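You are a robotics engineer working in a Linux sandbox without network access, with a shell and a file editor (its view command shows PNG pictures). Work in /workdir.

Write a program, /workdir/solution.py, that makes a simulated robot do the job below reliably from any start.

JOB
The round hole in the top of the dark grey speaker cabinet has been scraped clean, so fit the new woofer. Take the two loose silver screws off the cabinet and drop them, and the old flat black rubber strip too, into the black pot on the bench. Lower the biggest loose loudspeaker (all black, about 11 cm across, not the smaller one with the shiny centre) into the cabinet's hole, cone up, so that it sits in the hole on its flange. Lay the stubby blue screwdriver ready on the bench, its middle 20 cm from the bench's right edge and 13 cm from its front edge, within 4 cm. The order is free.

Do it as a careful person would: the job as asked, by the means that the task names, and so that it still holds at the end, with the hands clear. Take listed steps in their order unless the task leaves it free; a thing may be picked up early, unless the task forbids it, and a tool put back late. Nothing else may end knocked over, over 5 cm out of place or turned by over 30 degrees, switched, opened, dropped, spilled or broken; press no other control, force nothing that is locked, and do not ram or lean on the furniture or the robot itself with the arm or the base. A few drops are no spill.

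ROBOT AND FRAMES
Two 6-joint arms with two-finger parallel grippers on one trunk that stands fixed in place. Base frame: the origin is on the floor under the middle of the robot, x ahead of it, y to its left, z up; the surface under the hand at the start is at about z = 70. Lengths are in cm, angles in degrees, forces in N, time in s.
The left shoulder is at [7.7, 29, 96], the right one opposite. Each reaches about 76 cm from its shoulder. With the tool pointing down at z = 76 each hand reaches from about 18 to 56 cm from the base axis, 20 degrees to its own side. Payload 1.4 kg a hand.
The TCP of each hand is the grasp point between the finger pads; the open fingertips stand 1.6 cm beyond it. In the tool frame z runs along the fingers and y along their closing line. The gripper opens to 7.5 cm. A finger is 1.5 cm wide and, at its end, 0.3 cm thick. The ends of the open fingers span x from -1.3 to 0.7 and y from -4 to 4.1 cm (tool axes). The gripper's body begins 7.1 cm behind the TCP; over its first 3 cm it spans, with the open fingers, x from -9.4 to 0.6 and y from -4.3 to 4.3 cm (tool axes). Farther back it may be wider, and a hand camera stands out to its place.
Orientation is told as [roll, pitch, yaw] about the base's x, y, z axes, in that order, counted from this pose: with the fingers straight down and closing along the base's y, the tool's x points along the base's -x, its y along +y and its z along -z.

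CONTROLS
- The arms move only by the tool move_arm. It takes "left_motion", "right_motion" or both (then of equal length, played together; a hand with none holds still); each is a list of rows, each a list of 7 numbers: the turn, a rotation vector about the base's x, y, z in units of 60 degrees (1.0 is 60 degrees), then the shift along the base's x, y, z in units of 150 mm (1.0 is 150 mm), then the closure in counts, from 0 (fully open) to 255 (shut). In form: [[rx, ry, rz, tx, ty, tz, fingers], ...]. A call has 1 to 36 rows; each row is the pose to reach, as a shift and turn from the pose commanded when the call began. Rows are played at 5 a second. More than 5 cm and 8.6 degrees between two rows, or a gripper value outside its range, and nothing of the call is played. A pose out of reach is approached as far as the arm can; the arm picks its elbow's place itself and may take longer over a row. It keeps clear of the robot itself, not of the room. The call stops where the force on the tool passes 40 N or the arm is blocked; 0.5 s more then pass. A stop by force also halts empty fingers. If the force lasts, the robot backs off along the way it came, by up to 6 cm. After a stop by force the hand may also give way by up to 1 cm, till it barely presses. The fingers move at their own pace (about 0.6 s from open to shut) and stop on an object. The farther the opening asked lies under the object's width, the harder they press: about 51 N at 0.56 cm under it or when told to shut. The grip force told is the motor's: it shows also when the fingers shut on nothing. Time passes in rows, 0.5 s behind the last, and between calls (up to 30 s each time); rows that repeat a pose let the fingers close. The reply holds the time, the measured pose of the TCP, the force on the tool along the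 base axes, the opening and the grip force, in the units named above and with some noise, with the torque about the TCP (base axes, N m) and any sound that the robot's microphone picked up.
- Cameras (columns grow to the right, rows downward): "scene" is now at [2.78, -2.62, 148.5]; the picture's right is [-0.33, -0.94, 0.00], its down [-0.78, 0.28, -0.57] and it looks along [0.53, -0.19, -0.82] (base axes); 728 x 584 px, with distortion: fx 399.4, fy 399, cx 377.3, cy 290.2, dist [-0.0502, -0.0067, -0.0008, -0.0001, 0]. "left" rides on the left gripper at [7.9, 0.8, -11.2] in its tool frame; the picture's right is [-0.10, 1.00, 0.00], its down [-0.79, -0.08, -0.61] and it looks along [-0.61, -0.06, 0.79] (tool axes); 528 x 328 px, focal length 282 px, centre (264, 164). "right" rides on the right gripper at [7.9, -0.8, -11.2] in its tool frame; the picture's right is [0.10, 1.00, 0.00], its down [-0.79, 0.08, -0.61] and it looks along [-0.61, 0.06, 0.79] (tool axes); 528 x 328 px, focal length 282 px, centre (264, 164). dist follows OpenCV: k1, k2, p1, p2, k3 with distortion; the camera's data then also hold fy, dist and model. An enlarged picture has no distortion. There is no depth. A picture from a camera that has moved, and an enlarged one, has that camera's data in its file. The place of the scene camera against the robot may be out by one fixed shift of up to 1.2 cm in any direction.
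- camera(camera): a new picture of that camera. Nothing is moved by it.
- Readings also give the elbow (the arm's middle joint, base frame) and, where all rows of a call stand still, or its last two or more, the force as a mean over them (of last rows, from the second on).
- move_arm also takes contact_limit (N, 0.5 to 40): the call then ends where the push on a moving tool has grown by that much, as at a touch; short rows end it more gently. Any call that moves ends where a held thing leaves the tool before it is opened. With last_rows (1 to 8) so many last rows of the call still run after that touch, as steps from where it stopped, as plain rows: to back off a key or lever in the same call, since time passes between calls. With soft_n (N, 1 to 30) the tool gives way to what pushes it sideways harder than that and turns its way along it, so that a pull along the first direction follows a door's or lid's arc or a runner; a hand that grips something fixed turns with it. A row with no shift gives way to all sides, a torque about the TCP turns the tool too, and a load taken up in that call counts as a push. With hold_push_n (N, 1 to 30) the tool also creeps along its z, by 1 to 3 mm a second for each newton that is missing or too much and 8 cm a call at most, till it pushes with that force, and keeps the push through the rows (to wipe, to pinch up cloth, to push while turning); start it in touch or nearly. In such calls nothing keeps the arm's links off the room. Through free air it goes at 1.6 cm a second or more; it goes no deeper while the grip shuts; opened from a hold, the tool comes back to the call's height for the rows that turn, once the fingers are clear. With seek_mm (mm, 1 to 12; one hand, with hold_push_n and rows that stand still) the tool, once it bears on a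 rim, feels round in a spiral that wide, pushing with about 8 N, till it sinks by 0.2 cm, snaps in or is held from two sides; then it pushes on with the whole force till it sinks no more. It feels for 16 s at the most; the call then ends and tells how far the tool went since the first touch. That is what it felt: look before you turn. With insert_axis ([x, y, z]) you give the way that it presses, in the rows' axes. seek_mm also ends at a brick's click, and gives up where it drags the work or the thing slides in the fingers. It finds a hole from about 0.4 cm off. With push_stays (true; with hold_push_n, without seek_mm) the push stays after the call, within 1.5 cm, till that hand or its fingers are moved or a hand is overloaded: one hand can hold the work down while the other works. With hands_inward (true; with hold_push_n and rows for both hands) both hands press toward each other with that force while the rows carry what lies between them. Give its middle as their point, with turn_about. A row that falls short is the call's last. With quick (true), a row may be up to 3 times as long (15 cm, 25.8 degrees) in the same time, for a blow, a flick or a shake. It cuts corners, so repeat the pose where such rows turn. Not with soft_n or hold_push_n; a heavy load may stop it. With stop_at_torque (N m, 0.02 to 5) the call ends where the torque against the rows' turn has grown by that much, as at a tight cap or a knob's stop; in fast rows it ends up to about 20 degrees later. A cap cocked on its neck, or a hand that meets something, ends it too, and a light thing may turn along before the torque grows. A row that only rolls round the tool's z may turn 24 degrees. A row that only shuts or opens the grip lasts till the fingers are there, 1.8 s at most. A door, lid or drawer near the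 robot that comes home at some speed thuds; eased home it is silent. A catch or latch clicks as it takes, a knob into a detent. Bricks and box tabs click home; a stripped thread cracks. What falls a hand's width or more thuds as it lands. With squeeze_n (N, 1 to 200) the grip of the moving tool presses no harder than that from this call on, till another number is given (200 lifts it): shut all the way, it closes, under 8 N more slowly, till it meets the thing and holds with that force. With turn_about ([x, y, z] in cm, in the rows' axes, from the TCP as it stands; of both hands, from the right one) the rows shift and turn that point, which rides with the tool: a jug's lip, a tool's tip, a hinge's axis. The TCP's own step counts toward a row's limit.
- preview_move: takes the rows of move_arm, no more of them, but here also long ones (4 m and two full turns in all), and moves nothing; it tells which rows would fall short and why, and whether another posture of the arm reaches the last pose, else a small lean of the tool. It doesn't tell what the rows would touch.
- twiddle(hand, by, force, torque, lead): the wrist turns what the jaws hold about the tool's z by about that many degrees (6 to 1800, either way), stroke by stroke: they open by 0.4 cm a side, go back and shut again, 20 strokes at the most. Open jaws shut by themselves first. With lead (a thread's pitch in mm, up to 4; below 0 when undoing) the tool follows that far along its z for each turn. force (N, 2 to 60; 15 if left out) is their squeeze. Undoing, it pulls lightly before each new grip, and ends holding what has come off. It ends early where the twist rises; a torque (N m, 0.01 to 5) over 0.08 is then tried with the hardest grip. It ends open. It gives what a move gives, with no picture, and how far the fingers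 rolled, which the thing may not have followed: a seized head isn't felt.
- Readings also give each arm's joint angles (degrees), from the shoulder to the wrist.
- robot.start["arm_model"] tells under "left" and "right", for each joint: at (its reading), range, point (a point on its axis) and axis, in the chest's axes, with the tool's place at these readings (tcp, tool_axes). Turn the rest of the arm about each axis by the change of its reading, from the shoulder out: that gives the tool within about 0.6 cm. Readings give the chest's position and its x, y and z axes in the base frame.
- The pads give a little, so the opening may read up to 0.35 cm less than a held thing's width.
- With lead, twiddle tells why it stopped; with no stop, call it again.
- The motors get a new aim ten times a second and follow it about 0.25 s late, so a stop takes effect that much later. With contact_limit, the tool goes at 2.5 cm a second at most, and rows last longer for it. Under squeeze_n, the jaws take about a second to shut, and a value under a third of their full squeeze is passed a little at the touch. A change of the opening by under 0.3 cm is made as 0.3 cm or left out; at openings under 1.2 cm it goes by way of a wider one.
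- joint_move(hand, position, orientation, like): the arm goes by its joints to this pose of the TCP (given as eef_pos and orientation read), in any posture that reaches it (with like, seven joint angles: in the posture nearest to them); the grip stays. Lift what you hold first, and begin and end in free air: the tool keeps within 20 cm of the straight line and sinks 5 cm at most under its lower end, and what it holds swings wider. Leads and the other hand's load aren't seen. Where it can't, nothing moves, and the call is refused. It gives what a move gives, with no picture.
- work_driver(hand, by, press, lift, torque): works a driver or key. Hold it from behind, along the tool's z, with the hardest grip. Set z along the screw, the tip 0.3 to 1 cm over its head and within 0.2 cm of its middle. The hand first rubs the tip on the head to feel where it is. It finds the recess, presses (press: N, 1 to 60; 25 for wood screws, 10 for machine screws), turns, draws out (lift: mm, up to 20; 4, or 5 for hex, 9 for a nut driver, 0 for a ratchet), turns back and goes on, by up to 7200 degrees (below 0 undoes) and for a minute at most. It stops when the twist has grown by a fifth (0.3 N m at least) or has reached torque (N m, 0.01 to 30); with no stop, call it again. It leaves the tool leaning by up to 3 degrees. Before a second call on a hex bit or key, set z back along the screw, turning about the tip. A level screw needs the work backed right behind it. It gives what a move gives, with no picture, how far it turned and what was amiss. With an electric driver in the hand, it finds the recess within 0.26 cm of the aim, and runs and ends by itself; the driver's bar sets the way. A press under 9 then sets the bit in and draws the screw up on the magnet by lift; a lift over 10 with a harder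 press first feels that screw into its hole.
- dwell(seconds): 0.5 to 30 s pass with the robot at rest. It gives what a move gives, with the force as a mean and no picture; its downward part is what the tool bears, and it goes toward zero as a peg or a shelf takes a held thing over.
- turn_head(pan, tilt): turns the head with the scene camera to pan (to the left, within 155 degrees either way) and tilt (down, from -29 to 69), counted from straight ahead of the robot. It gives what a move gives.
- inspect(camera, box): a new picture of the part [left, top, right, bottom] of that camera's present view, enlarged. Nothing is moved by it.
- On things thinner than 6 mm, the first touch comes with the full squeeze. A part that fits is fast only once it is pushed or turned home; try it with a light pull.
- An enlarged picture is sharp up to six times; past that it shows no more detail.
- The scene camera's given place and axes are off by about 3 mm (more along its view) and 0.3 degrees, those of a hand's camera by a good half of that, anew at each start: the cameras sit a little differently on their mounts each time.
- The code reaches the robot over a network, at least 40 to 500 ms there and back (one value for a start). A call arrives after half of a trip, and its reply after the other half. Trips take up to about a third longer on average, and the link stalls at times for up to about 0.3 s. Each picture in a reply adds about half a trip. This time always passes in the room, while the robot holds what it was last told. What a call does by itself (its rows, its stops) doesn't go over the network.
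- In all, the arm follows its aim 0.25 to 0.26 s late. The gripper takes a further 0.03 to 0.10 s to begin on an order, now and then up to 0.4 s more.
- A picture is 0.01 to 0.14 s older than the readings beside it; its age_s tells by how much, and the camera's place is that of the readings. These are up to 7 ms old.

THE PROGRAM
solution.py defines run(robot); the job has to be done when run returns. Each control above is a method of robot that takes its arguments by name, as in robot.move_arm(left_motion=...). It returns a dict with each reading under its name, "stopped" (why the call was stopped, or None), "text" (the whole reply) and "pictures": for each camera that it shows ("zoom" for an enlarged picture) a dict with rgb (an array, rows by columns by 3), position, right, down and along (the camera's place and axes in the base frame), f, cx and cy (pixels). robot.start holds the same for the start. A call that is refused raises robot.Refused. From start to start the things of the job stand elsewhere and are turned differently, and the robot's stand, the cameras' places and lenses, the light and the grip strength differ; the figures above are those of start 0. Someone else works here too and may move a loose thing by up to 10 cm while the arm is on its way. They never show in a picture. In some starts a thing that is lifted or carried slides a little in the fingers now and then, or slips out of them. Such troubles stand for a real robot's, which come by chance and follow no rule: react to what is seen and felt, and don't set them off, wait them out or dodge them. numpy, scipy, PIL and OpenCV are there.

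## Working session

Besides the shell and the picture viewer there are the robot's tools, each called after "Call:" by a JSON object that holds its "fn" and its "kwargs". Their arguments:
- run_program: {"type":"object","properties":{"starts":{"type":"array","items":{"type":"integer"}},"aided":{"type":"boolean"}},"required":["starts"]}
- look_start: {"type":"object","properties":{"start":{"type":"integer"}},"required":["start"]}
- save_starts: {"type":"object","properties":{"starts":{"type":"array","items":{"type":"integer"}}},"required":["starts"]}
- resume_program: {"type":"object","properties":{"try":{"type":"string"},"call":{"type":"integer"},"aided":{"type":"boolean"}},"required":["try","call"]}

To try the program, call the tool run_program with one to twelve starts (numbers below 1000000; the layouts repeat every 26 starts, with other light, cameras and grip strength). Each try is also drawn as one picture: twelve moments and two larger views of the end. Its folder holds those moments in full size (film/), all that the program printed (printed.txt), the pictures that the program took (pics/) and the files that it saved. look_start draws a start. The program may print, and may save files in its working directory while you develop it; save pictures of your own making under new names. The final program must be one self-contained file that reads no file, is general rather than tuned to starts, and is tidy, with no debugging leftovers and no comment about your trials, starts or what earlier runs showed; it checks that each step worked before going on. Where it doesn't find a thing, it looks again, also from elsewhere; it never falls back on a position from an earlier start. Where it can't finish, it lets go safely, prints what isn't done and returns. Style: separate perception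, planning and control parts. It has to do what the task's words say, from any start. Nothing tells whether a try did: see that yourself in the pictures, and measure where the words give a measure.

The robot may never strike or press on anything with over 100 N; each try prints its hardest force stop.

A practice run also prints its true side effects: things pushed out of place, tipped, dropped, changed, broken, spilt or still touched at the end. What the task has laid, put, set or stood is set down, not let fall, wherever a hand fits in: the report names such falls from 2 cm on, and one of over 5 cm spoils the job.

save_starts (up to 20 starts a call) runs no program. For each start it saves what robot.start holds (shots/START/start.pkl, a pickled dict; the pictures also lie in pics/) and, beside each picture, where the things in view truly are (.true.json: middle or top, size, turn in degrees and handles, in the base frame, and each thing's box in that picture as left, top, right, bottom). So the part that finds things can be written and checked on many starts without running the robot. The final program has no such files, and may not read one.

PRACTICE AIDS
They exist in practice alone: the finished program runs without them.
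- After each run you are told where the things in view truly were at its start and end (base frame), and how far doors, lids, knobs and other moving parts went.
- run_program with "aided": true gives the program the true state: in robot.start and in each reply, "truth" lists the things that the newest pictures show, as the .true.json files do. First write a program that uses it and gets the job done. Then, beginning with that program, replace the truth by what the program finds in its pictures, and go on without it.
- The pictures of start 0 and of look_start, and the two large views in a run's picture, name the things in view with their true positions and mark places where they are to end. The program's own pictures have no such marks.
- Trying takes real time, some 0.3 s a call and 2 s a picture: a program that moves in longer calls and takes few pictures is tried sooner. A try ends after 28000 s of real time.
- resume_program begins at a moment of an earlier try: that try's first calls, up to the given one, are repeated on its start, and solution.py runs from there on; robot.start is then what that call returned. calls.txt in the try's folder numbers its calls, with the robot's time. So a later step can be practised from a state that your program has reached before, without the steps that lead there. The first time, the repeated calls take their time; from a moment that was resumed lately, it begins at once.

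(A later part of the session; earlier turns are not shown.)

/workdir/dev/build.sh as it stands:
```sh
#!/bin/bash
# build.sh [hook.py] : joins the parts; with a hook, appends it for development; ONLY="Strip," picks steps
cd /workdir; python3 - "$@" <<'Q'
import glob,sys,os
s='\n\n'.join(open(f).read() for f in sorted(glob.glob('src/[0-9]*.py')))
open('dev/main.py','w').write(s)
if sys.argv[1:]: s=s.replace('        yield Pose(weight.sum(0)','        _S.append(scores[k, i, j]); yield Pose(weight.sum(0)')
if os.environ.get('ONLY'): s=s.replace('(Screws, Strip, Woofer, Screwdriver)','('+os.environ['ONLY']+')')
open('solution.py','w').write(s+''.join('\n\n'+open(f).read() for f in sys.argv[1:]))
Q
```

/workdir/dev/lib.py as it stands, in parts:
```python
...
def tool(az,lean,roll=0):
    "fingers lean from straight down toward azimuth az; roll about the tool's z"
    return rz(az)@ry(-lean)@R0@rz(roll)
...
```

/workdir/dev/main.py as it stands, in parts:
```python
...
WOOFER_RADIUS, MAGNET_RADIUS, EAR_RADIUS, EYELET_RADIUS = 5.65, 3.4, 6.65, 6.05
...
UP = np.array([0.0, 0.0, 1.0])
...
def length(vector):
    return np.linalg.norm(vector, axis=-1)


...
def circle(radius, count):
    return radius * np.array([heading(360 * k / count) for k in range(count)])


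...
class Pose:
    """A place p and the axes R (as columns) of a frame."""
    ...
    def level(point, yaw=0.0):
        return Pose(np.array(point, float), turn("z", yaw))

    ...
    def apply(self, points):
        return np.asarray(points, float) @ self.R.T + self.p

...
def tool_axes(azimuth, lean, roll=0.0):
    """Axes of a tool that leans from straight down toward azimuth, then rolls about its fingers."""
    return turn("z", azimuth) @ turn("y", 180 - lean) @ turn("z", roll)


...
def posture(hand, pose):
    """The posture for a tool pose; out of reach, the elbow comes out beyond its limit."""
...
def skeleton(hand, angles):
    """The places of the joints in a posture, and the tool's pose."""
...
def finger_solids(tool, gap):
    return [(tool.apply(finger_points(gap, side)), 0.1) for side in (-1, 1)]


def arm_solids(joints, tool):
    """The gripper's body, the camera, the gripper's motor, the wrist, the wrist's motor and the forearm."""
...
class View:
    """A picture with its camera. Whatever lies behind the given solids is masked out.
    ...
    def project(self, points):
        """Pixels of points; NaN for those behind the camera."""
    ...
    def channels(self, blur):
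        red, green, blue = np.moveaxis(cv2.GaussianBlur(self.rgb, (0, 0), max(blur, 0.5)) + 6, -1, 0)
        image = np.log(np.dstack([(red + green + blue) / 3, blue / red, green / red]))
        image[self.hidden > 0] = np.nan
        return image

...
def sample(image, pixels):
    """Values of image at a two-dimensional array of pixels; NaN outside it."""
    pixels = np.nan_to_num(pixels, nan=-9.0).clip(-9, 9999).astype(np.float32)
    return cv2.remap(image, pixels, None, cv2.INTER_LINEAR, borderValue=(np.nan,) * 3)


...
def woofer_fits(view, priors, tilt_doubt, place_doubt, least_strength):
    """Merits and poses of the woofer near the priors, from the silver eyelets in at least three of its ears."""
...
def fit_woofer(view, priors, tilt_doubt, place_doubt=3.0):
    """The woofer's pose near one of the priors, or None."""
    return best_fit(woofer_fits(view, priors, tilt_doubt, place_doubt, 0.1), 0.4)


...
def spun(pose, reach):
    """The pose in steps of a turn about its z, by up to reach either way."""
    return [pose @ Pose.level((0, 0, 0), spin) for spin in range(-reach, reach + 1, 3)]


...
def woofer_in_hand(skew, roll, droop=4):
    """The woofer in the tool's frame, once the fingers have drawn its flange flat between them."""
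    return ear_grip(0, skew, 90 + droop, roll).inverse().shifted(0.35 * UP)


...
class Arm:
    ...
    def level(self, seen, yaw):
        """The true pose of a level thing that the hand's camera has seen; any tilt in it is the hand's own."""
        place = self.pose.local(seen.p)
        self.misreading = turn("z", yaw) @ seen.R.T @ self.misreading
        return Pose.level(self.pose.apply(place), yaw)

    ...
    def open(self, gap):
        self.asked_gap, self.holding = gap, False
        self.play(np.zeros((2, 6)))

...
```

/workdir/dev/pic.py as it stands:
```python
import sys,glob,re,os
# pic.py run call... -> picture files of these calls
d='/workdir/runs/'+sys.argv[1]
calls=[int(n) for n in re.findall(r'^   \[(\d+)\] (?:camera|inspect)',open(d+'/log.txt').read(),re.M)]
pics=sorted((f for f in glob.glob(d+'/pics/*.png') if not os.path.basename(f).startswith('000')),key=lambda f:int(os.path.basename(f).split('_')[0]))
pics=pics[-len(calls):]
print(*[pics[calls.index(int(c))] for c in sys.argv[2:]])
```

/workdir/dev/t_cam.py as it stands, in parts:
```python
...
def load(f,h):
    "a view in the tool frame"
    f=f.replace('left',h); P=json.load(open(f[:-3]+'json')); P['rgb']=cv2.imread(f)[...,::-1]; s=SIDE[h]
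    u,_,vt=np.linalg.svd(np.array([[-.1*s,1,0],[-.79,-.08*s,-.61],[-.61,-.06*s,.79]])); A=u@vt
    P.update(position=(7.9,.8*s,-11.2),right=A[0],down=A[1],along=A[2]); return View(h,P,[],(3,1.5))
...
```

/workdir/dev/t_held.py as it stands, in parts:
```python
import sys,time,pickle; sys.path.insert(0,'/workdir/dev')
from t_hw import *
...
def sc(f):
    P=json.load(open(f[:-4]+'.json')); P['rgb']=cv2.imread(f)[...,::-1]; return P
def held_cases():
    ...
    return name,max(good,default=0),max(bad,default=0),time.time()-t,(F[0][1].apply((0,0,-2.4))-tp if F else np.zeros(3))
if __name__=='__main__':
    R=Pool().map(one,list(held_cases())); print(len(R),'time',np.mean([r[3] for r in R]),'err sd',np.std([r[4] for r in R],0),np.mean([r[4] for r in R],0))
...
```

```bash
cd /workdir; cat src/3_planning.py
```

```text
# --------------------------------------------------------------------------
# Planning: from poses of things to poses and paths of a hand
# --------------------------------------------------------------------------

SCREW_GAP, PINCH_GAP, WOOFER_GAP, DRIVER_GAP, FULL_GAP = 2.6, 3.8, 2.8, 6.4, 7.5
FINGER_WIDTH = 1.5
FINGER_CORNER = np.array([0.6, 0.0, 1.6])    # the lowest point of leaning fingers
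HEAD_DEPTH = 1.05                            # how far that goes below the head of an upright screw
PAST_FINGERS, BETWEEN_FINGERS = 19, 27       # lines of sight of the hand's camera, from the tool's z
CLOSE_VIEW = 23.0                            # from the hand's camera to a small thing on the bench
HOVER = 15.0                                 # so high the woofer clears the cabinet, though the arm sags
SECOND_GRASP = 30.0                          # the cost of setting a thing down and taking it anew
WOOFER_SOLIDS = [(circle(EAR_RADIUS, 12), 0.5), (circle(MAGNET_RADIUS, 8) - WOOFER_HEIGHT * UP, 0.5)]


@dataclass
class Scene:
    """The bench, and the poses of the things as last seen."""
    bench: Bench = field(default_factory=Bench)
    poses: dict = field(default_factory=dict)

    def in_front(self, points, margin=1.0):
        """Which points are over the uncluttered part of the bench, in front of the cabinet."""
        return (((self.poses["cabinet"].p - points) @ heading(self.bench.yaw) > 8 + 2 * margin)
                & self.bench.holds(points, margin))

    def beside_pot(self, points):
        """Which points are over that part of the bench, and not in the pot."""
        return self.in_front(points) & ("pot" not in self.poses or self.blocks()["pot"].distance(points) > 0)

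    def bare(self, points, margin=1.0):
        """Which points are over that part of the bench, and clear of the larger things on it."""
        things = [block for name, block in self.blocks().items() if name in self.poses]
        return self.in_front(points, margin) & np.all([thing.distance(points) > 1.3 * margin for thing in things], 0)

    def free_spots(self):
        """Points of the bench where there is room to set a thing down."""
        spots = np.array(list(product(range(28, 55, 4), range(-40, 41, 5), [BENCH_Z])))
        return spots[self.bare(spots, 7)]

    def edge_area(self, edge):
        """The middle and the reach of the area in which an edge of the bench is looked for."""
        cabinet = Pose.level(self.poses["cabinet"].p, self.bench.yaw)
        return (cabinet.apply((-45, 15, 0)), 26) if edge == "front edge" else (cabinet.apply((-25, -22, 0)), 20)

    def blocks(self):
        shapes = {"pot": ((0, 0, 0), (0, 0), POT_RING + 0.2),
                  "woofer": ((0, 0, 0), (0, 0), EAR_RADIUS),
                  "screwdriver": ((0, 0, DRIVER_RADIUS), (3.1, 0), DRIVER_RADIUS),
                  "cabinet": ((np.mean(CABINET_X), 0, 0), (np.ptp(CABINET_X) / 2, CABINET_HALF_WIDTH), 0)}
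        blocks = {name: Block(self.poses[name] @ Pose.level(top), half_size, radius)
                  for name, (top, half_size, radius) in shapes.items() if name in self.poses}
        blocks["plate"] = replace(PLATE, radius=0.5)
        blocks["trunk"] = Block(Pose.level((-2, 0, 170)), (7, 7))
        blocks["bench"] = Block(Pose.level((0, 0, BENCH_Z)), radius=200)
        if "cabinet" in self.poses:
            cabinet = self.poses["cabinet"]
            for x, y in CABINET_FEET:
                blocks["foot", x, y] = Block(cabinet @ Pose.level((x, y, FOOT_HEIGHT)), radius=FOOT_RADIUS)
            back = at_height(cabinet.p + 42 * heading(self.bench.yaw), BENCH_Z + 10)
            blocks["back of the bench"] = Block(Pose.level(back, self.bench.yaw), (50, 100))
        return blocks


@dataclass
class Space:
    """The room that an arm has. Its fingers and load may come near the blocks named in touching."""
    hand: str
    blocks: dict
    gap: float
    touching: tuple = ()
    load: tuple = ()

    def clearances(self, angles):
        """How far the arm, and the fingers with their load, are from the nearest block."""
        joints, tool = skeleton(self.hand, angles)
        fingers = finger_solids(tool, self.gap) + [(tool.apply(points), radius) for points, radius in self.load]
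        least = []
        for solids, ignored in ((arm_solids(joints, tool), ()), (fingers, self.touching)):
            points = np.vstack([points for points, _ in solids])
            radii = np.concatenate([np.full(len(points), radius) for points, radius in solids])
            least.append(min((block.distance(points) - radii).min()
                             for name, block in self.blocks.items() if name not in ignored))
        return np.array(least)

    def strain(self, *poses):
        """A cost that grows as the poses come near joint limits and obstacles; infinite beyond them."""
        postures = (posture(self.hand, pose) for pose in poses)
        postures = list(takewhile(lambda angles: joint_margin(angles) > 2, postures))
        if len(postures) < len(poses):
            return np.inf
        margin = min(map(joint_margin, postures))
        arm, fingers = np.min([self.clearances(angles) for angles in postures], axis=0)
        if min(arm, fingers) < 0.1:
            return np.inf
        stretch = max(0, STEADY_ELBOW - min(angles[2] for angles in postures))
        return 10 / min(margin, 20) + (stretch / 10) ** 2 + 4 / min(arm, 4) + 0.7 / min(fingers, 2)

    def taking(self, view, *poses):
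        """The strain of a look with the fingers wide open, or of the poses that follow, whichever is more."""
        strain = self.strain(*poses)
        return max(strain, replace(self, gap=FULL_GAP).strain(view)) if np.isfinite(strain) else strain

    def burden(self, angles):
        """A cost that grows once the load is so far out that it bends the wrist's soft joint too much."""
        joints, tool = skeleton(self.hand, angles)
        lever = (tool.apply(self.load[0][0].mean(0)) - joints[2]) @ heading(angles[0])
        return max(0, lever - 19) ** 2 / 8

    def route(self, start, goal):
        """Tool poses from start to goal, straight in the joints or by way of one other posture.

        A load is kept as level as can be.
        """
        ends = np.array([posture(self.hand, start), posture(self.hand, goal)])
        first, last = map(self.clearances, ends)
        detours = np.random.default_rng(0).normal(0, np.outer(np.linspace(0, 45, 150), (1, 1, 1, 1, 1, 0)))
        best, least = None, np.inf
        for via in (ends.mean(0) + detours).clip(*(JOINT_LIMITS + (6, -6)).T):
            cost = length(ends - via).sum() / 100
            if cost < least:
                postures = np.vstack([np.linspace(ends[0], via, 10)[:-1], np.linspace(via, ends[1], 10)])
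                path = [skeleton(self.hand, angles)[1] for angles in postures]
                if self.load:
                    path = [unrolled(pose) for pose in path]
                    postures = [posture(self.hand, pose) for pose in path]
                    cost += (3 * max(abs(pose.R[2, 2]) for pose in path) + max(0, -min(map(joint_margin, postures)))
                             + max(map(self.burden, postures)) / 40 + max(pose.p[2] for pose in path) / 25)
                for angles, pose in zip(postures, path):
                    wanted = np.minimum(first + 0.3 * length(pose.p - start.p), last + 0.3 * length(pose.p - goal.p))
                    if cost < least:
                        cost += np.sum((wanted.clip(max=4.5) - self.clearances(angles)).clip(0) ** 2)
                if cost < least:
                    best, least = path, cost
        return best[1:-1] + [goal]

    def low_route(self, start, goal):
        """A route at the goal's height if that is free, so that a load that slips does not fall far."""
        path = replace(self, load=()).route(start, goal)
        low = [Pose(at_height(pose.p, goal.p[2]), pose.R) for pose in path]
        return low if np.isfinite(self.strain(*low)) else path


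def ranked(options):
    """The feasible ones among (cost, plan) pairs, the cheapest first."""
    return sorted((option for option in options if np.isfinite(option[0])), key=lambda option: option[0])


def cheapest(options, what):
    for _, plan in ranked(options):
        return plan
    raise Failed(f"no way to {what}")


def tool_at(point, axes, tool_point=FINGERTIP):
    """The tool pose that brings one of its points to point."""
    return Pose(point - axes @ tool_point, axes)


def viewing(point, axes, distance, sight=BETWEEN_FINGERS):
    return tool_at(point, axes, CAMERA + distance * turn("y", -sight) @ UP)


def unrolled(pose):
    """The pose rolled about the fingers till its x is level."""
    return pose @ Pose.level((0, 0, 0), wrap(bearing((pose.R[2, 1], -pose.R[2, 0])), 180))


def backed_off(pose, distance):
    return pose.shifted(-distance * pose.R[:, 2])


def parking(hand):
    return Pose(np.array([15.0, 52.0 * SIDE[hand], 104.0]), tool_axes(68 * SIDE[hand], 22))


def facing(hand, point):
    return bearing(point - shoulder(hand))


def plan_showing(scene, hand, pose, load):
    """The pose with the whole arm swung just so far that it does not hide its load from the head."""
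    def options():
        for swing in range(-20, 81, 10):
            swung = Pose.level(shoulder(hand), -SIDE[hand] * swing) @ pose.shifted(-shoulder(hand))
            joints, _ = skeleton(hand, posture(hand, swung))
            forearm = np.vstack([np.linspace(joints[1], joints[2], 8), joints[3]]) - EYE
            sights = unit(swung.apply(load[0][0]) - EYE)
            hidden = np.mean(length(np.cross(forearm[:, None], sights)).min(0) < 6)
            yield Space(hand, scene.blocks(), 0.0, load=load).strain(swung) + abs(swing) / 10 + 50 * hidden, swung

    return cheapest(options(), "show it to the camera")


def plan_overlook(scene, hand, point, azimuth, distance):
    """A pose from which the hand's camera looks at point as steeply as the arm allows."""
    space = Space(hand, scene.blocks(), SCREW_GAP)
    poses = {lean: viewing(point, tool_axes(azimuth, lean), distance, PAST_FINGERS) for lean in range(20, 65, 5)}
    return cheapest(((space.strain(pose) + lean / 20, pose) for lean, pose in poses.items()), "look closely")


def plan_look_down(scene, point):
    """A hand, and a pose from which its camera looks down at point, the picture's long side along x."""
    def options():
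        for hand, azimuth, lean, distance in product(SIDE, range(0, 360, 15), (-15, 0), (26, 32)):
            pose = viewing(point, tool_axes(azimuth, lean), distance)
            cost = Space(hand, scene.blocks(), FULL_GAP).strain(pose) + lean / 15 - distance / 6 - 2 * abs(pose.R[0, 1])
            yield cost, (hand, pose)

    return cheapest(options(), "look at the bench")


def screw_grasp(point, axes, depth):
    """Fingers on both sides of a point, their corner so deep below it and their edges equally far from it."""
    slope = length(axes[:2, 2]) / -axes[2, 2]
    beyond = (depth * slope - min(depth / slope, FINGER_WIDTH)) / 2
    return tool_at(point + beyond * heading(bearing(axes[:, 2])) - depth * UP, axes, FINGER_CORNER)


def screw_view(hand, head, axes):
    """The nearest steady pose from which the hand's camera sees the screw against what it stands on."""
    axes = tool_axes(bearing(axes[:, 2]), min(np.degrees(np.arccos(-axes[2, 2])), 54))
    for distance in range(18, 27, 2):
        pose = viewing(head, axes, distance, PAST_FINGERS)
        if posture(hand, pose)[2] > STEADY_ELBOW - 10:
            break
    return pose


def screw_options(scene, cabinet, screws, hands):
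    """Costs of the hands and their axes for taking the first screw.

    The fingertips keep away from the cabinet's edge; a screw that lies is best taken from above, across its shank.
    """
    screw, *others = screws
    blocks = replace(scene, poses=scene.poses | {"cabinet": cabinet}).blocks()
    blocks |= {other: Block(Pose.level(cabinet.apply(other.head)), radius=0.4) for other in others}
    point = cabinet.apply(screw.head if screw.upright else screw.lying.p)
    depth = HEAD_DEPTH if screw.upright else SCREW_RADIUS
    for hand in hands:
        dropping, space = drop_cost(scene, hand), Space(hand, blocks, SCREW_GAP, ("cabinet",))
        for skew, lean in product(range(-56, 57, 8), range(2, 75, 3)):
            azimuth = facing(hand, point) + skew
            grasp = screw_grasp(point, tool_axes(azimuth, lean), depth)
            strain = space.strain(grasp, grasp.shifted(2 * UP), screw_view(hand, point, grasp.R))
            tips = grasp.apply(FINGER_CORNER + np.outer((-1, 1), (0, SCREW_GAP / 2, 0)))
            overhang = max(0, 1.4 + blocks["cabinet"].distance(tips - 5 * UP).max())
            askew = abs(lean - 45) if screw.upright else lean + abs(wrap(azimuth - cabinet.yaw - screw.lying.yaw, 180))
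            yield dropping + strain + 3 * overhang ** 2 + askew / 20 + abs(skew) / 50, (hand, grasp.R)


def pinching_options(scene, thing, places):
    """Costs of the hands and their poses in the frame of a thin thing on the bench, at one of the places along it.

    Shutting fingers turn a skew thing straight.
    """
    for hand in SIDE:
        dropping, space = drop_cost(scene, hand), Space(hand, scene.blocks(), PINCH_GAP, ("bench",))
        for end, skew, lean, along in product((0, 180), (-30, 0, 30), range(-30, 31, 10), places):
            grip = tool_at(np.array([along, 0, 0]), tool_axes(end + skew, lean))
            grasp = thing @ grip
            strain = space.taking(viewing(thing.p, grasp.R, CLOSE_VIEW), grasp)
            yield dropping + strain + abs(lean + 10) / 20 + abs(along) + abs(skew) / 12, (hand, grip)


def over_pot(pot, axes):
    return tool_at(pot.p + 7 * UP - 6 * at_height(axes[:, 2], 0), axes)


def drop_options(scene, hand, best_lean=30):
    """Costs and tool axes for letting something go in the pot's mouth."""
    pot, space = scene.poses["pot"], Space(hand, scene.blocks(), 2.0, ("pot",))
    for skew, lean in product(range(-45, 46, 15), range(20, 51, 5)):
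        axes = tool_axes(facing(hand, pot.p) + skew, lean)
        strain = space.strain(over_pot(pot, axes), tool_at(pot.p - 2 * UP, axes))
        yield strain + abs(lean - best_lean) / 20 + abs(skew) / 100, axes


def drop_cost(scene, hand):
    return min(cost for cost, _ in drop_options(scene, hand)) + length(scene.poses["pot"].p - shoulder(hand)) / 20


def ear_grip(ear, skew, lean, roll):
    """The tool in the woofer's frame, one finger above an ear and one below."""
    return tool_at(WOOFER_RADIUS * heading(ear) - 0.12 * UP, tool_axes(ear + 180 + skew, lean, roll), (-0.3, 0, 0.7))


def tipping(tool):
    """The shift that tips the woofer toward the slope of leaning fingers, which would squeeze a level flange out."""
    return -tool.R[2, 2] * (5 * UP + 4 * heading(bearing(tool.R[:, 2])))


def woofer_in_hand(skew, roll, droop=4):
    """The woofer in the tool's frame, once the fingers have drawn its flange flat between them."""
    return ear_grip(0, skew, 90 + droop, roll).inverse().shifted(0.35 * UP)


def woofer_load(skew, roll):
    return tuple((woofer_in_hand(skew, roll).apply(points), radius) for points, radius in WOOFER_SOLIDS)


def woofer_view(woofer, grasp):
    """A pose behind the grasp, dipped no more than the hand's camera needs to see the top of the flange."""
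    dip = Rotation.from_rotvec(max(0, 130 - grasp.tilt) * unit(np.cross(UP, grasp.R[:, 2])), degrees=True)
    return viewing(woofer.p, dip.as_matrix() @ grasp.R, 26, 23)


def seating_options(scene, hand, skew, roll):
    """Costs and tool poses that hold the woofer in the hole, its far side on the panel."""
    cabinet = scene.poses["cabinet"]
    space = Space(hand, scene.blocks(), 1.0, ("cabinet", "woofer"))
    loaded = replace(space, load=woofer_load(skew, roll))
    for azimuth, lean in product(range(-120, 121, 5), (80, 84, 88)):
        seat = tool_at(cabinet.p + 0.9 * UP, tool_axes(azimuth, lean, roll), woofer_in_hand(skew, roll).p)
        strain = space.strain(seat, seat.shifted(HOVER * UP), backed_off(seat, 3))
        if np.isfinite(strain):
            yield strain + loaded.burden(posture(hand, seat)) + (88 - lean) / 10, seat


def coming_from(start, hand, options):
    """The options, each dearer by how far the joints have to turn from start."""
    return [(cost + length(posture(hand, pose) - posture(hand, start)) / 100, pose) for cost, pose in options]


def woofer_options(scene, woofer, skews=range(-60, 61, 10)):
    """Costs of the ways to pinch the woofer; very dear where the hand can't go on to seat it."""
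    for hand, skew, roll in product(SIDE, skews, (-90, 90)):
        space, seats = Space(hand, scene.blocks(), WOOFER_GAP, ("woofer",)), None
        for ear, lean, slant in product(range(0, 360, 90), range(40, 81, 5), (0, 0.4)):
            grip, lift = ear_grip(ear, skew, lean, roll), UP + slant * heading(0)
            grasp = woofer @ grip
            strain = space.taking(woofer_view(woofer, grasp), grasp, backed_off(grasp, 3),
                                  *(grasp.shifted(tipping(grasp) + height * lift) for height in (0, 4, 8)))
            if np.isfinite(strain):
                seats = list(seating_options(scene, hand, skew, roll)) if seats is None else seats
                seating = min((cost for cost, _ in coming_from(grasp, hand, seats)), default=SECOND_GRASP)
                steepness = ((80 - lean) / 15) ** 2
                yield seating + strain + steepness + (skew / 20) ** 2 + 5 * slant, (hand, grip, skew, roll, lift)


def nudging_options(scene, best_azimuth):
    """Costs of the hands and their paths for pushing in over the rim of the hole."""
    hole = scene.poses["cabinet"].p
    for hand, azimuth, lean, roll in product(SIDE, range(-120, 121, 10), (70, 80), (-90, 0, 90)):
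        path = [tool_at(hole + height * UP - out * heading(azimuth), tool_axes(azimuth, lean, roll))
                for out, height in ((10, 6), (8, 1.8), (2, 1.8))]
        strain = Space(hand, scene.blocks(), 0.0, ("woofer",)).strain(*path)
        yield strain + abs(wrap(azimuth - best_azimuth)) / 10, (hand, path)


def righting_options(scene, woofer):
    """Costs of the hands and their paths for tipping a toppled woofer back by the top of its flange."""
    face = bearing(woofer.R[:, 2])
    for hand, skew, lean in product(SIDE, range(-180, 180, 15), range(0, 41, 10)):
        path = [tool_at(at_height(woofer.p + out * heading(face), TOPPLED_Z + height), tool_axes(face + skew, -lean))
                for out, height in ((3, 9), (2, 3.7), (-7, 3.7))]
        yield Space(hand, scene.blocks(), 0.0, ("woofer",)).strain(*path) + abs(skew) / 100, (hand, path)


def laying_options(space, thing, grip, spot):
    """Costs and poses at spot for a thing that was taken, with grip, from the pose thing."""
    for spin in range(-180, 180, 15):
        pose = Pose.level(at_height(spot, thing.p[2]), thing.yaw + spin)
        tool = pose @ grip
        yield space.strain(tool, tool.shifted(6 * UP), backed_off(tool, 3)) + abs(spin) / 400, pose


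def handle_options(space, screwdriver):
    """Costs and tool poses, in the screwdriver's frame, for gripping its handle."""
    for end, skew, lean, cant in product((0, 180), (-20, 0, 20), range(-30, 31, 15), range(-40, 41, 10)):
        grip = tool_at(np.array([DRIVER_HANDLE, 0, 0]), turn("x", cant) @ tool_axes(end + skew, lean), (-0.3, 0, 0.7))
        grasp = screwdriver @ grip
        strain = space.taking(viewing(screwdriver.p, grasp.R, CLOSE_VIEW), grasp, backed_off(grasp, 4))
        yield strain + abs(lean + 5) / 50 + (cant / 20) ** 2 + abs(skew) / 15, grip


def screwdriver_options(scene, screwdriver, goal):
    """Costs of the hands and their grips for taking the screwdriver and laying it at goal."""
    for hand in SIDE:
        space = Space(hand, scene.blocks(), DRIVER_GAP, ("bench", "screwdriver"))
        for cost, grip in ranked(handle_options(space, screwdriver))[:40]:
            yield cost + min(cost for cost, _ in laying_options(space, screwdriver, grip, goal)), (hand, grip)
```

```bash
cd /workdir; cat src/4_control.py; sed -n 1,110p src/1_geometry.py
```

```text
# --------------------------------------------------------------------------
# Control: moving the arms and taking pictures
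# --------------------------------------------------------------------------

ROW_SHIFT, ROW_TURN, MOST_ROWS = 3.6, 7.0, 36
EMPTY_GAP, FULL_SQUEEZE, GENTLE_SQUEEZE = 0.06, 200, 30
FRICTION_LAG = np.array([0.21, 0.62, 0.25, 0.23, 0.25, 0.27])    # by how much each joint trails its aim


class Arm:
    """One arm. Steps are reckoned from where it is, so what its soft joints sag stays made up for."""

    def __init__(self, rig, hand):
        self.rig, self.hand = rig, hand
        self.asked_gap = FULL_GAP
        self.holding = False
        self.lag = np.zeros(6)
        self.misreading = np.eye(3)     # the turn from the hand's axes as read to its true ones, where known
        self.camera_shift = camera_shift(View(hand, rig.readings["pictures"][hand]), self.reading)

    @property
    def reading(self):
        readings = self.rig.readings
        return Pose(np.array(readings[self.hand + "_eef_pos"], float),
                    turn("xyz", readings[self.hand + "_orientation"]) @ tool_axes(0, 0))

    @property
    def pose(self):
        return bent(self.hand, self.reading, self.misreading)

    def as_read(self, pose):
        return bent(self.hand, pose, self.misreading.T)

    @property
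    def gap(self):
        return self.rig.readings[self.hand + "_finger_gap"]

    def solids(self):
        joints, _ = skeleton(self.hand, posture(self.hand, self.pose))
        return (finger_solids(self.pose, self.gap) + arm_solids(joints, self.pose)
                + [(np.array([joints[0] - 5 * UP, joints[1]]), 6.0)])

    def level(self, seen, yaw):
        """The true pose of a level thing that the hand's camera has seen; any tilt in it is the hand's own."""
        place = self.pose.local(seen.p)
        self.misreading = turn("z", yaw) @ seen.R.T @ self.misreading
        return Pose.level(self.pose.apply(place), yaw)

    def play(self, steps, **options):
        closure = 255 * (1 - self.asked_gap / FULL_GAP)
        rows = [[*map(float, step / (60, 60, 60, 15, 15, 15)), closure] for step in steps]
        stopped = self.rig.call("move_arm", **{self.hand + "_motion": rows}, **options)["stopped"]
        if self.holding and self.gap < EMPTY_GAP:
            self.holding = False
            raise Failed("it slipped out of the fingers")
        if stopped:
            raise Failed(f"the {self.hand} arm was stopped: {stopped}")

    def follow(self, path, pace=1.0):
        """Pass through the poses, easing in and out of each call."""
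        path = [self.reading, *map(self.as_read, path)]
        steps = np.array([here.step_to(there) for here, there in zip(path, path[1:])])
        rows = np.cumsum(np.r_[0, np.maximum(length(steps[:, :3]) / ROW_TURN, length(steps[:, 3:]) / ROW_SHIFT)])

        def pose_at(row):
            share, index = np.modf(np.interp(row, rows, np.linspace(0, len(steps) - 1e-9, len(rows))))
            return path[int(index)].moved(share * steps[int(index)])

        stops = np.linspace(0, rows[-1], int(rows[-1] / 24) + 2)
        for first, last in zip(stops, stops[1:]):
            count = min(int(np.pi / 2 * (last - first) / pace) + 3, MOST_ROWS)
            eased = (1 - np.cos(np.linspace(0, np.pi, count + 1))) / 2
            self.lead([pose_at(row) for row in first + (last - first) * eased])

    def lead(self, poses):
        """One call from the first pose through the others, each joint aimed ahead by its friction."""
        postures = [posture(self.hand, pose) for pose in poses]
        lags = [self.lag]
        for change in np.diff(postures, axis=0):
            lags.append((lags[-1] + (2 * change).clip(-0.6, 0.6)).clip(-FRICTION_LAG, FRICTION_LAG))
        start, *aims = (skeleton(self.hand, angles + lag - self.lag)[1] for angles, lag in zip(postures, lags))
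        expected = posture(self.hand, self.reading) + postures[-1] - postures[0]
        self.play([start.step_to(aim) for aim in aims])
        self.lag = (lags[-1] + expected - posture(self.hand, self.reading)).clip(-FRICTION_LAG, FRICTION_LAG)

    def shift(self, vector, pace=0.4):
        self.follow([self.pose.shifted(vector)], pace)

    def settle(self, goal, tolerance, tries=4):
        """Work off what friction has left between the tool and goal."""
        for _ in range(tries):
            error = self.pose.step_to(goal)
            if length(error[3:]) < tolerance and length(error[:3]) < 3:
                break
            self.follow([self.pose.moved(0.7 * error)], 0.4)

    def move(self, goal, tolerance, pace=0.4, tries=4):
        self.follow([goal], pace)
        self.settle(goal, tolerance, tries)

    def lift(self, height):
        """Rise by height, also where the aim lay far below what the hand rested on."""
        self.move(self.pose.shifted(height * UP), 0.25 * height, tries=2)

    def touch(self):
        """Creep down till the fingers, or what they hold, rest on something."""
        self.play(np.zeros((14, 6)), hold_push_n=5, insert_axis=[0, 0, -1])

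    def open(self, gap):
        self.asked_gap, self.holding = gap, False
        self.play(np.zeros((2, 6)))

    def loosen(self):
        self.open(max(self.asked_gap, min(self.gap + 1, FULL_GAP)))

    def grip(self, thickest, squeeze=FULL_SQUEEZE):
        self.asked_gap = 0.0
        self.play(np.zeros((5, 6)), squeeze_n=squeeze)
        self.holding = EMPTY_GAP <= self.gap <= thickest
        if not self.holding:
            raise Failed(f"the fingers shut to {self.gap} cm")

    def grip_on_ground(self, width, squeeze=FULL_SQUEEZE):
        """Grip a thing narrower than width as low as the ground lets both fingertips come."""
        self.touch()
        self.open(width)
        self.touch()
        self.grip(width - 0.1, squeeze)


class Rig:
    """The robot with its arms, cameras and latest readings."""

    def __init__(self, robot):
        self.robot, self.readings = robot, dict(robot.start)
        self.arms = {hand: Arm(self, hand) for hand in SIDE}
        self.wide_views = {}

    def call(self, control, **arguments):
        try:
            reply = getattr(self.robot, control)(**arguments)
        except self.robot.Refused as refusal:
            raise Failed(f"{control} was refused: {refusal}") from refusal
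        self.readings.update(reply)
        return reply

    def turn_head(self, pan, tilt):
        if length(np.subtract(self.readings["head pan, tilt"], (pan, tilt))) > 1:
            self.call("turn_head", pan=pan, tilt=tilt)
            self.wide_views.pop("scene", None)

    def mount(self, camera):
        return self.arms[camera].pose if camera in self.arms else Pose.level((0, 0, 0))

    def view(self, camera, picture, enlarged):
        if camera in self.arms:
            arm = self.arms[camera]
            picture = picture | {axis: arm.misreading @ picture[axis] for axis in ("right", "down", "along")}
            picture["position"] = arm.pose.apply(arm.reading.local(picture["position"]) + arm.camera_shift)
            return View(camera, picture, arm.solids()[:3] + [(PLATE_POINTS, 0.5)], (3.0, 1.5))
        solids = [solid for arm in self.arms.values() for solid in arm.solids()]
        return View(camera, picture, solids + [(PLATE_POINTS, 1.0)], (0.3, 0.7 if enlarged else 0.01))

    def look(self, camera):
        view = self.view(camera, self.call("camera", camera=camera)["pictures"][camera], enlarged=False)
        self.wide_views[camera] = view, self.mount(camera)
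        return view

    def look_closely(self, camera, point, reach):
        """An enlarged view of what lies within reach of point."""
        if camera not in self.wide_views:
            self.look(camera)
        wide, mount = self.wide_views[camera]
        point = mount.apply(self.mount(camera).local(point))
        half = wide.size * np.clip(reach * wide.scale(point) / wide.size[1], 1 / 12, 1 / 2)
        middle = np.nan_to_num(wide.project(point)).clip(half, wide.size - half)
        box = [int(edge) for edge in (*(middle - half), *(middle + half))]
        return self.view(camera, self.call("inspect", camera=camera, box=box)["pictures"]["zoom"], enlarged=True)
"""Fit a woofer into a speaker cabinet and tidy the bench.

Lengths are in cm and angles in degrees, in the robot's base frame. The head
camera finds the things; before each grasp the hand's own camera measures them
again, so that errors in the arm's readings cancel out.

Parts: geometry, perception, planning, control, skills, the job.
"""
from contextlib import suppress
from copy import copy
from dataclasses import dataclass, field, replace
from functools import lru_cache
from itertools import islice, product, takewhile

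import cv2
import numpy as np
from scipy import ndimage
from scipy.optimize import least_squares
from scipy.spatial.transform import Rotation

# Sizes of the things.
BENCH_Z = 70.0
CABINET_Z = BENCH_Z + 16.9           # the top panel; its frame is at the hole, x along the long side
CABINET_X = (-8.15, 12.9)
CABINET_HALF_WIDTH = 8.55
CABINET_FEET = [(x, y) for x in (-6.45, 11.05) for y in (-6.85, 6.85)]
FOOT_RADIUS, FOOT_HEIGHT = 1.6, 2.6
HOLE_RING = 5.5                      # radius of the pale ring round the hole
PILOT_HOLES = 4.3                    # the four of them are so far from the hole's middle along x and y
POT_Z, POT_RING = BENCH_Z + 8.5, 5.1
WOOFER_HEIGHT = 4.8                  # its frame is on top of the flange, x through an ear
WOOFER_RADIUS, MAGNET_RADIUS, EAR_RADIUS, EYELET_RADIUS = 5.65, 3.4, 6.65, 6.05
TOPPLED_Z, TOPPLED_TILT = BENCH_Z + 5.3, 60  # of that frame when it lies on its side
DRIVER_RADIUS, DRIVER_HANDLE = 1.65, -2.4   # its frame is at its middle, x toward the blade
SCREW_RADIUS, SCREW_HEAD = 0.3, 1.3  # heights of the head's middle when it lies and when it stands

EDGES = {"front edge": 0, "right edge": 90}     # the bench's edges, with the way from each onto the bench


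class Failed(Exception):
    """A step did not work out; it may be tried again."""


# --------------------------------------------------------------------------
# Geometry
# --------------------------------------------------------------------------

UP = np.array([0.0, 0.0, 1.0])


def turn(axis, degrees):
    return Rotation.from_euler(axis, degrees, degrees=True).as_matrix()


def heading(degrees):
    return np.array([np.cos(np.radians(degrees)), np.sin(np.radians(degrees)), 0.0])


def bearing(vector):
    return float(np.degrees(np.arctan2(vector[1], vector[0])))


def wrap(degrees, period=360.0):
    return (degrees + period / 2) % period - period / 2


def length(vector):
    return np.linalg.norm(vector, axis=-1)


def unit(vector):
    return vector / length(vector)[..., None]


def at_height(point, z):
    return np.array([point[0], point[1], z], float)


def circle(radius, count):
    return radius * np.array([heading(360 * k / count) for k in range(count)])


@dataclass(frozen=True, eq=False)
class Pose:
    """A place p and the axes R (as columns) of a frame."""
    p: np.ndarray
    R: np.ndarray

    @staticmethod
    def level(point, yaw=0.0):
        return Pose(np.array(point, float), turn("z", yaw))

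    @property
    def yaw(self):
        return bearing(self.R[:, 0])

    @property
    def tilt(self):
        return float(np.degrees(np.arccos(np.clip(self.R[2, 2], -1, 1))))

    def apply(self, points):
        return np.asarray(points, float) @ self.R.T + self.p

    def local(self, points):
        return (np.asarray(points, float) - self.p) @ self.R

    def __matmul__(self, other):
        return Pose(self.apply(other.p), self.R @ other.R)

    def inverse(self):
```

```bash
cd /workdir; nproc; bash dev/build.sh dev/hook.py; time python3 dev/t_held.py 0.25; cat dev/mont.py
```

```text
2
82 time 1.850459322696779 err sd [1.11 1.09 1.07] [-0.47  0.14  0.03]
050/172:127 0.0/0.7 049/188:126 0.0/0.7 047/185:20 0.0/0.6 032/117:116 0.0/0.5 042/149:169 0.0/0.4 040/146:118 0.0/0.4 049/236:125 0.0/0.3 049/189:185 1.1/1.3 042/154:184 0.8/1.0 052/317:125 0.0/0.1 036/134:134 0.0/0.0 049/262:415 0.0/0.0 032/110:135 0.8/0.7 050/154:89 1.1/1.1
[0.   1.02 1.37] [0.72 0.99 1.28 1.4 ]
import sys,cv2,numpy as np
# mont.py out cols width gamma files...
out,cols,w,g=sys.argv[1],int(sys.argv[2]),int(sys.argv[3]),float(sys.argv[4])
ims=[]
for f in sys.argv[5:]:
    i=cv2.imread(f); i=cv2.resize(i,(w,int(i.shape[0]*w/i.shape[1])),interpolation=cv2.INTER_AREA if w<i.shape[1] else cv2.INTER_CUBIC)
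    i=(255*(i/255.)**g).astype(np.uint8)
    cv2.putText(i,f.replace('runs/','').replace('pics/','')[-34:],(4,14),0,.45,(0,255,255),1); ims.append(i)
while len(ims)%cols: ims.append(np.zeros((2,w,3),np.uint8))
rows=[]
for k in range(0,len(ims),cols):
    r=ims[k:k+cols]; h=max(i.shape[0] for i in r)
    rows.append(np.hstack([np.pad(i,((0,h-i.shape[0]),(0,0),(0,0))) for i in r]))
cv2.imwrite(out,np.vstack(rows))
real	1m27.648s
user	2m20.715s
sys	0m11.880s
```

```bash
cd /workdir; cat > dev/t_held2.py <<'Q'
import sys; sys.path.insert(0,'/workdir/dev')
from t_held import *
if not os.path.exists('/tmp/held.pkl'): pickle.dump(list(held_cases()),open('/tmp/held.pkl','wb'))
C={c[0]:c for c in pickle.load(open('/tmp/held.pkl','rb'))}
def viewof(c):
    name,f,h,p,az,lean,skew,roll,tp,ty,tt=c; tool=Pose(p,tool_axes(az,lean,roll)); j,_=skeleton(h,posture(h,tool))
    return View('scene',sc(f),finger_solids(tool,.2)+arm_solids(j,tool),(.3,.7)),tool
if __name__=='__main__':
  ims=[]
  for n in sys.argv[1:]:
    c=C[n]; v,tool=viewof(c); im=(255*(v.rgb[...,::-1]/255)**.6).astype(np.uint8).copy()
    G=[tool@woofer_in_hand(c[6]+s,c[7],dr) for dr,s in product((6,16),(0,-35,35,-70,70))]
    F=sorted((x for g in G for x in woofer_fits(v,spun(g,45),3,1.,.25)),key=lambda x:-x[0])
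    for u in v.project(Pose.level(c[8]+2.4*UP,c[9]+45).apply(circle(EYELET_RADIUS,4))): cv2.circle(im,tuple(map(int,u)),12,(0,255,0),1)
    if F:
        for u in v.project(F[0][1].apply(circle(EYELET_RADIUS,4))): cv2.circle(im,tuple(map(int,u)),15,(0,0,255),1)
    cv2.putText(im,n+f' t{c[10]}',(4,18),0,.7,(0,255,255),2); ims.append(cv2.resize(im,(500,400),interpolation=cv2.INTER_AREA))
  while len(ims)%3: ims.append(0*ims[0])
  cv2.imwrite('/tmp/h.png',np.vstack([np.hstack(ims[k:k+3]) for k in range(0,len(ims),3)]))
Q
python3 dev/t_held2.py 050/172:127 049/188:126 047/185:20 032/117:116 042/149:169 040/146:118 049/236:125 049/189:185 052/317:125
```

```text
(no output)
```

View /tmp/h.png

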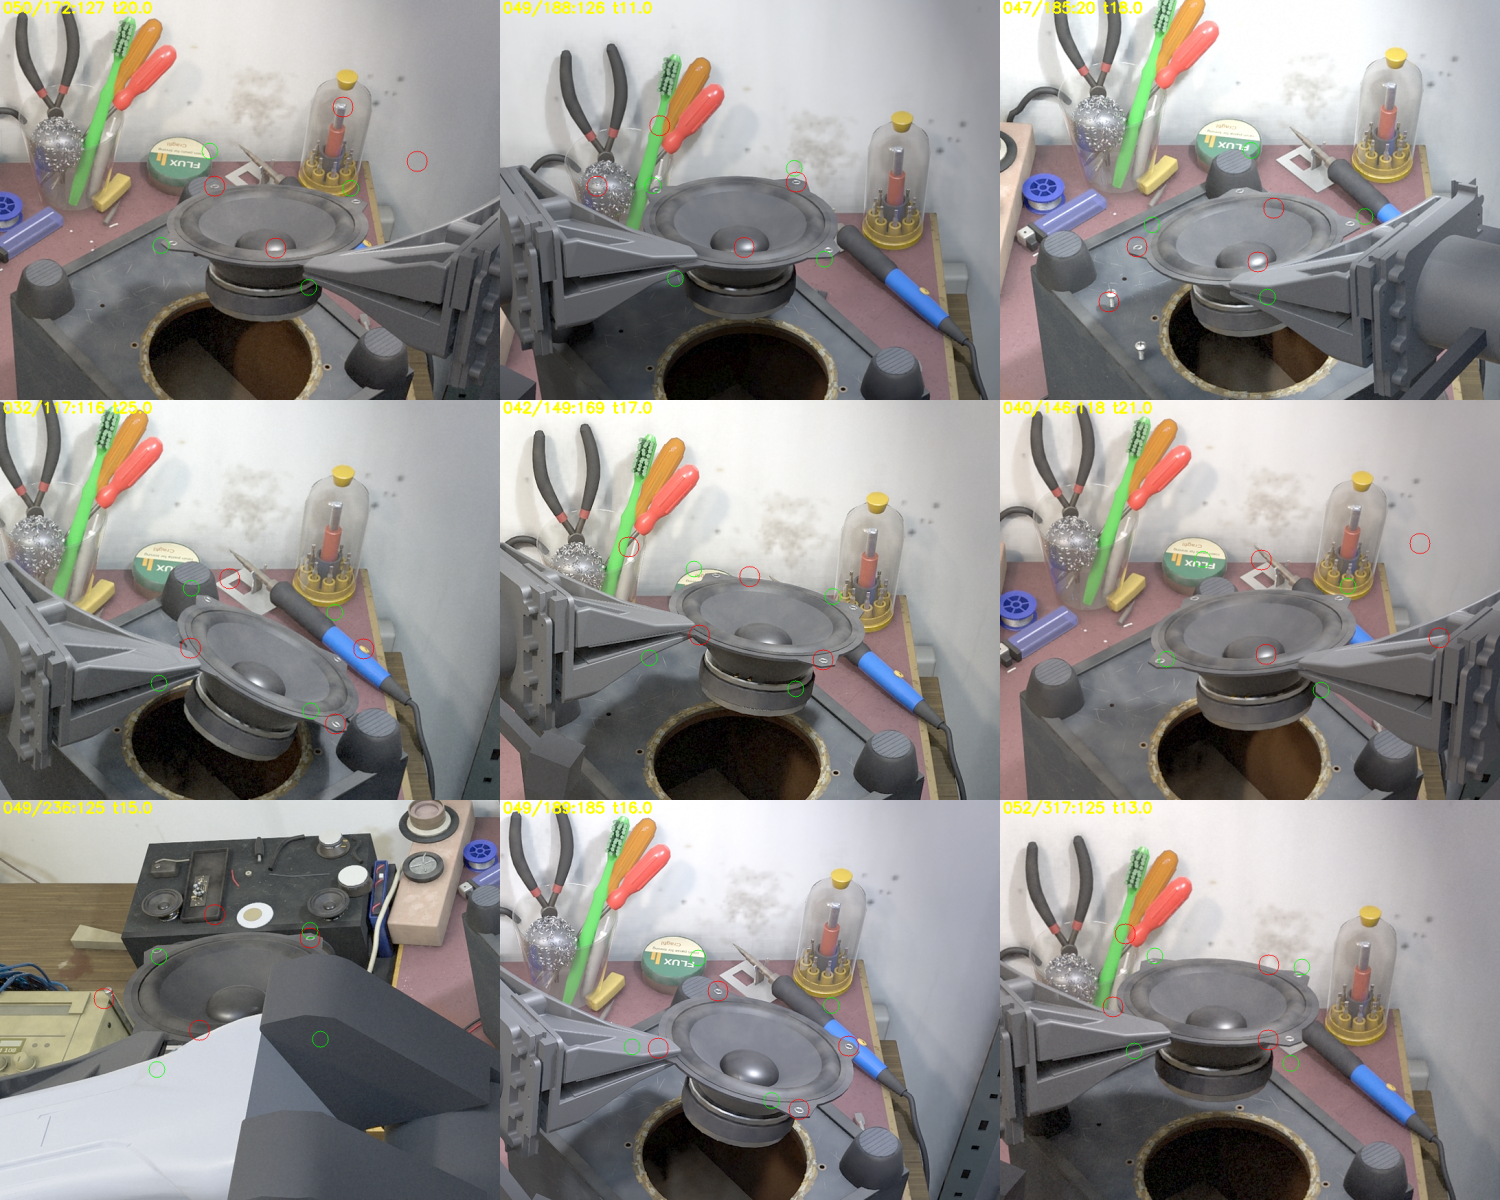

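```bash
cd /workdir; cat > dev/t_held3.py <<'Q'
import sys; sys.path.insert(0,'/workdir/dev')
from t_held2 import *
def old(c):
    v,tool=viewof(c); skew,roll=c[6:8]
    for droop, swivel in product((4, 16), (0, -35, 35, -70, 70)):
        priors = [tool @ woofer_in_hand(skew + swivel + spin, roll, droop + nod) for spin, nod in product(range(-18, 19, 3), (-4, 0, 4))]
        seen = fit_woofer(v, priors, tilt_doubt=2, place_doubt=0.7)
        if seen: return seen
if __name__=='__main__':
    R=dict(zip(C,Pool().map(old,list(C.values())))); pickle.dump(R,open('/tmp/held_old.pkl','wb'))
    E={n:w.apply((0,0,-2.4))-C[n][8] for n,w in R.items() if w}; e=np.array(list(E.values()))
    print('none',[n for n in R if not R[n]]); print('far',[(n,x.round(1)) for n,x in E.items() if length(x[:2])>1.5]); ok=length(e[:,:2])<1.5; print(e[ok].mean(0),e[ok].std(0))
    x=np.array([(viewof(c)[1]@woofer_in_hand(c[6],c[7])).apply((0,0,-2.4))-c[8] for c in C.values()]); print('expected',np.median(x,0),np.percentile(length(x[:,:2]),[25,50,75,90,100]))
    ims=[]
    for n in list(E)[::4][:18]:
        v,_=viewof(C[n]); im=sample(v.channels(.5),v.project(R[n].apply([circle(r,240) for r in np.arange(0,7,.05)])))[...,0]; im=np.nan_to_num(im-np.nanmedian(im[40:80])); ims.append((128+200*im).clip(0,255).astype(np.uint8))
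    cv2.imwrite('/tmp/h.png',np.vstack([np.hstack(ims[k:k+6]) for k in range(0,18,6)]))
Q
python3 dev/t_held3.py
```

```text
none ['036/134:134', '049/236:125', '049/262:415', '052/318:159', '052/318:171']
far [('032/110:135', array([-2.4, -0.5,  0.2])), ('036/136:116', array([-2.3, -1.3,  1.9])), ('036/138:150', array([-1.1, -1.1, -0.7])), ('040/146:118', array([-1.7,  0. ,  1.1])), ('042/149:169', array([-2.3, -0.6,  2.7])), ('046/175:136', array([-1.5, -0. , -0.2])), ('049/186:148', array([ 1.6, -0.3, -1.2])), ('049/188:126', array([-2.1, -0.3,  1.5])), ('049/189:185', array([-1.4, -0.9, -0.7])), ('050/172:127', array([ 0.5, -2.9,  2.7])), ('052/316:153', array([-1.6,  0.5,  1.1])), ('052/317:125', array([2. , 0.5, 0.1])), ('052/318:145', array([-0.8,  2.8,  2.6])), ('052/318:147', array([0.4, 6. , 1.8]))]
[-0.37  0.13 -0.08] [0.61 0.63 0.57]
expected [-0.47  0.16  0.67] [0.66 1.   1.51 2.08 3.38]
```

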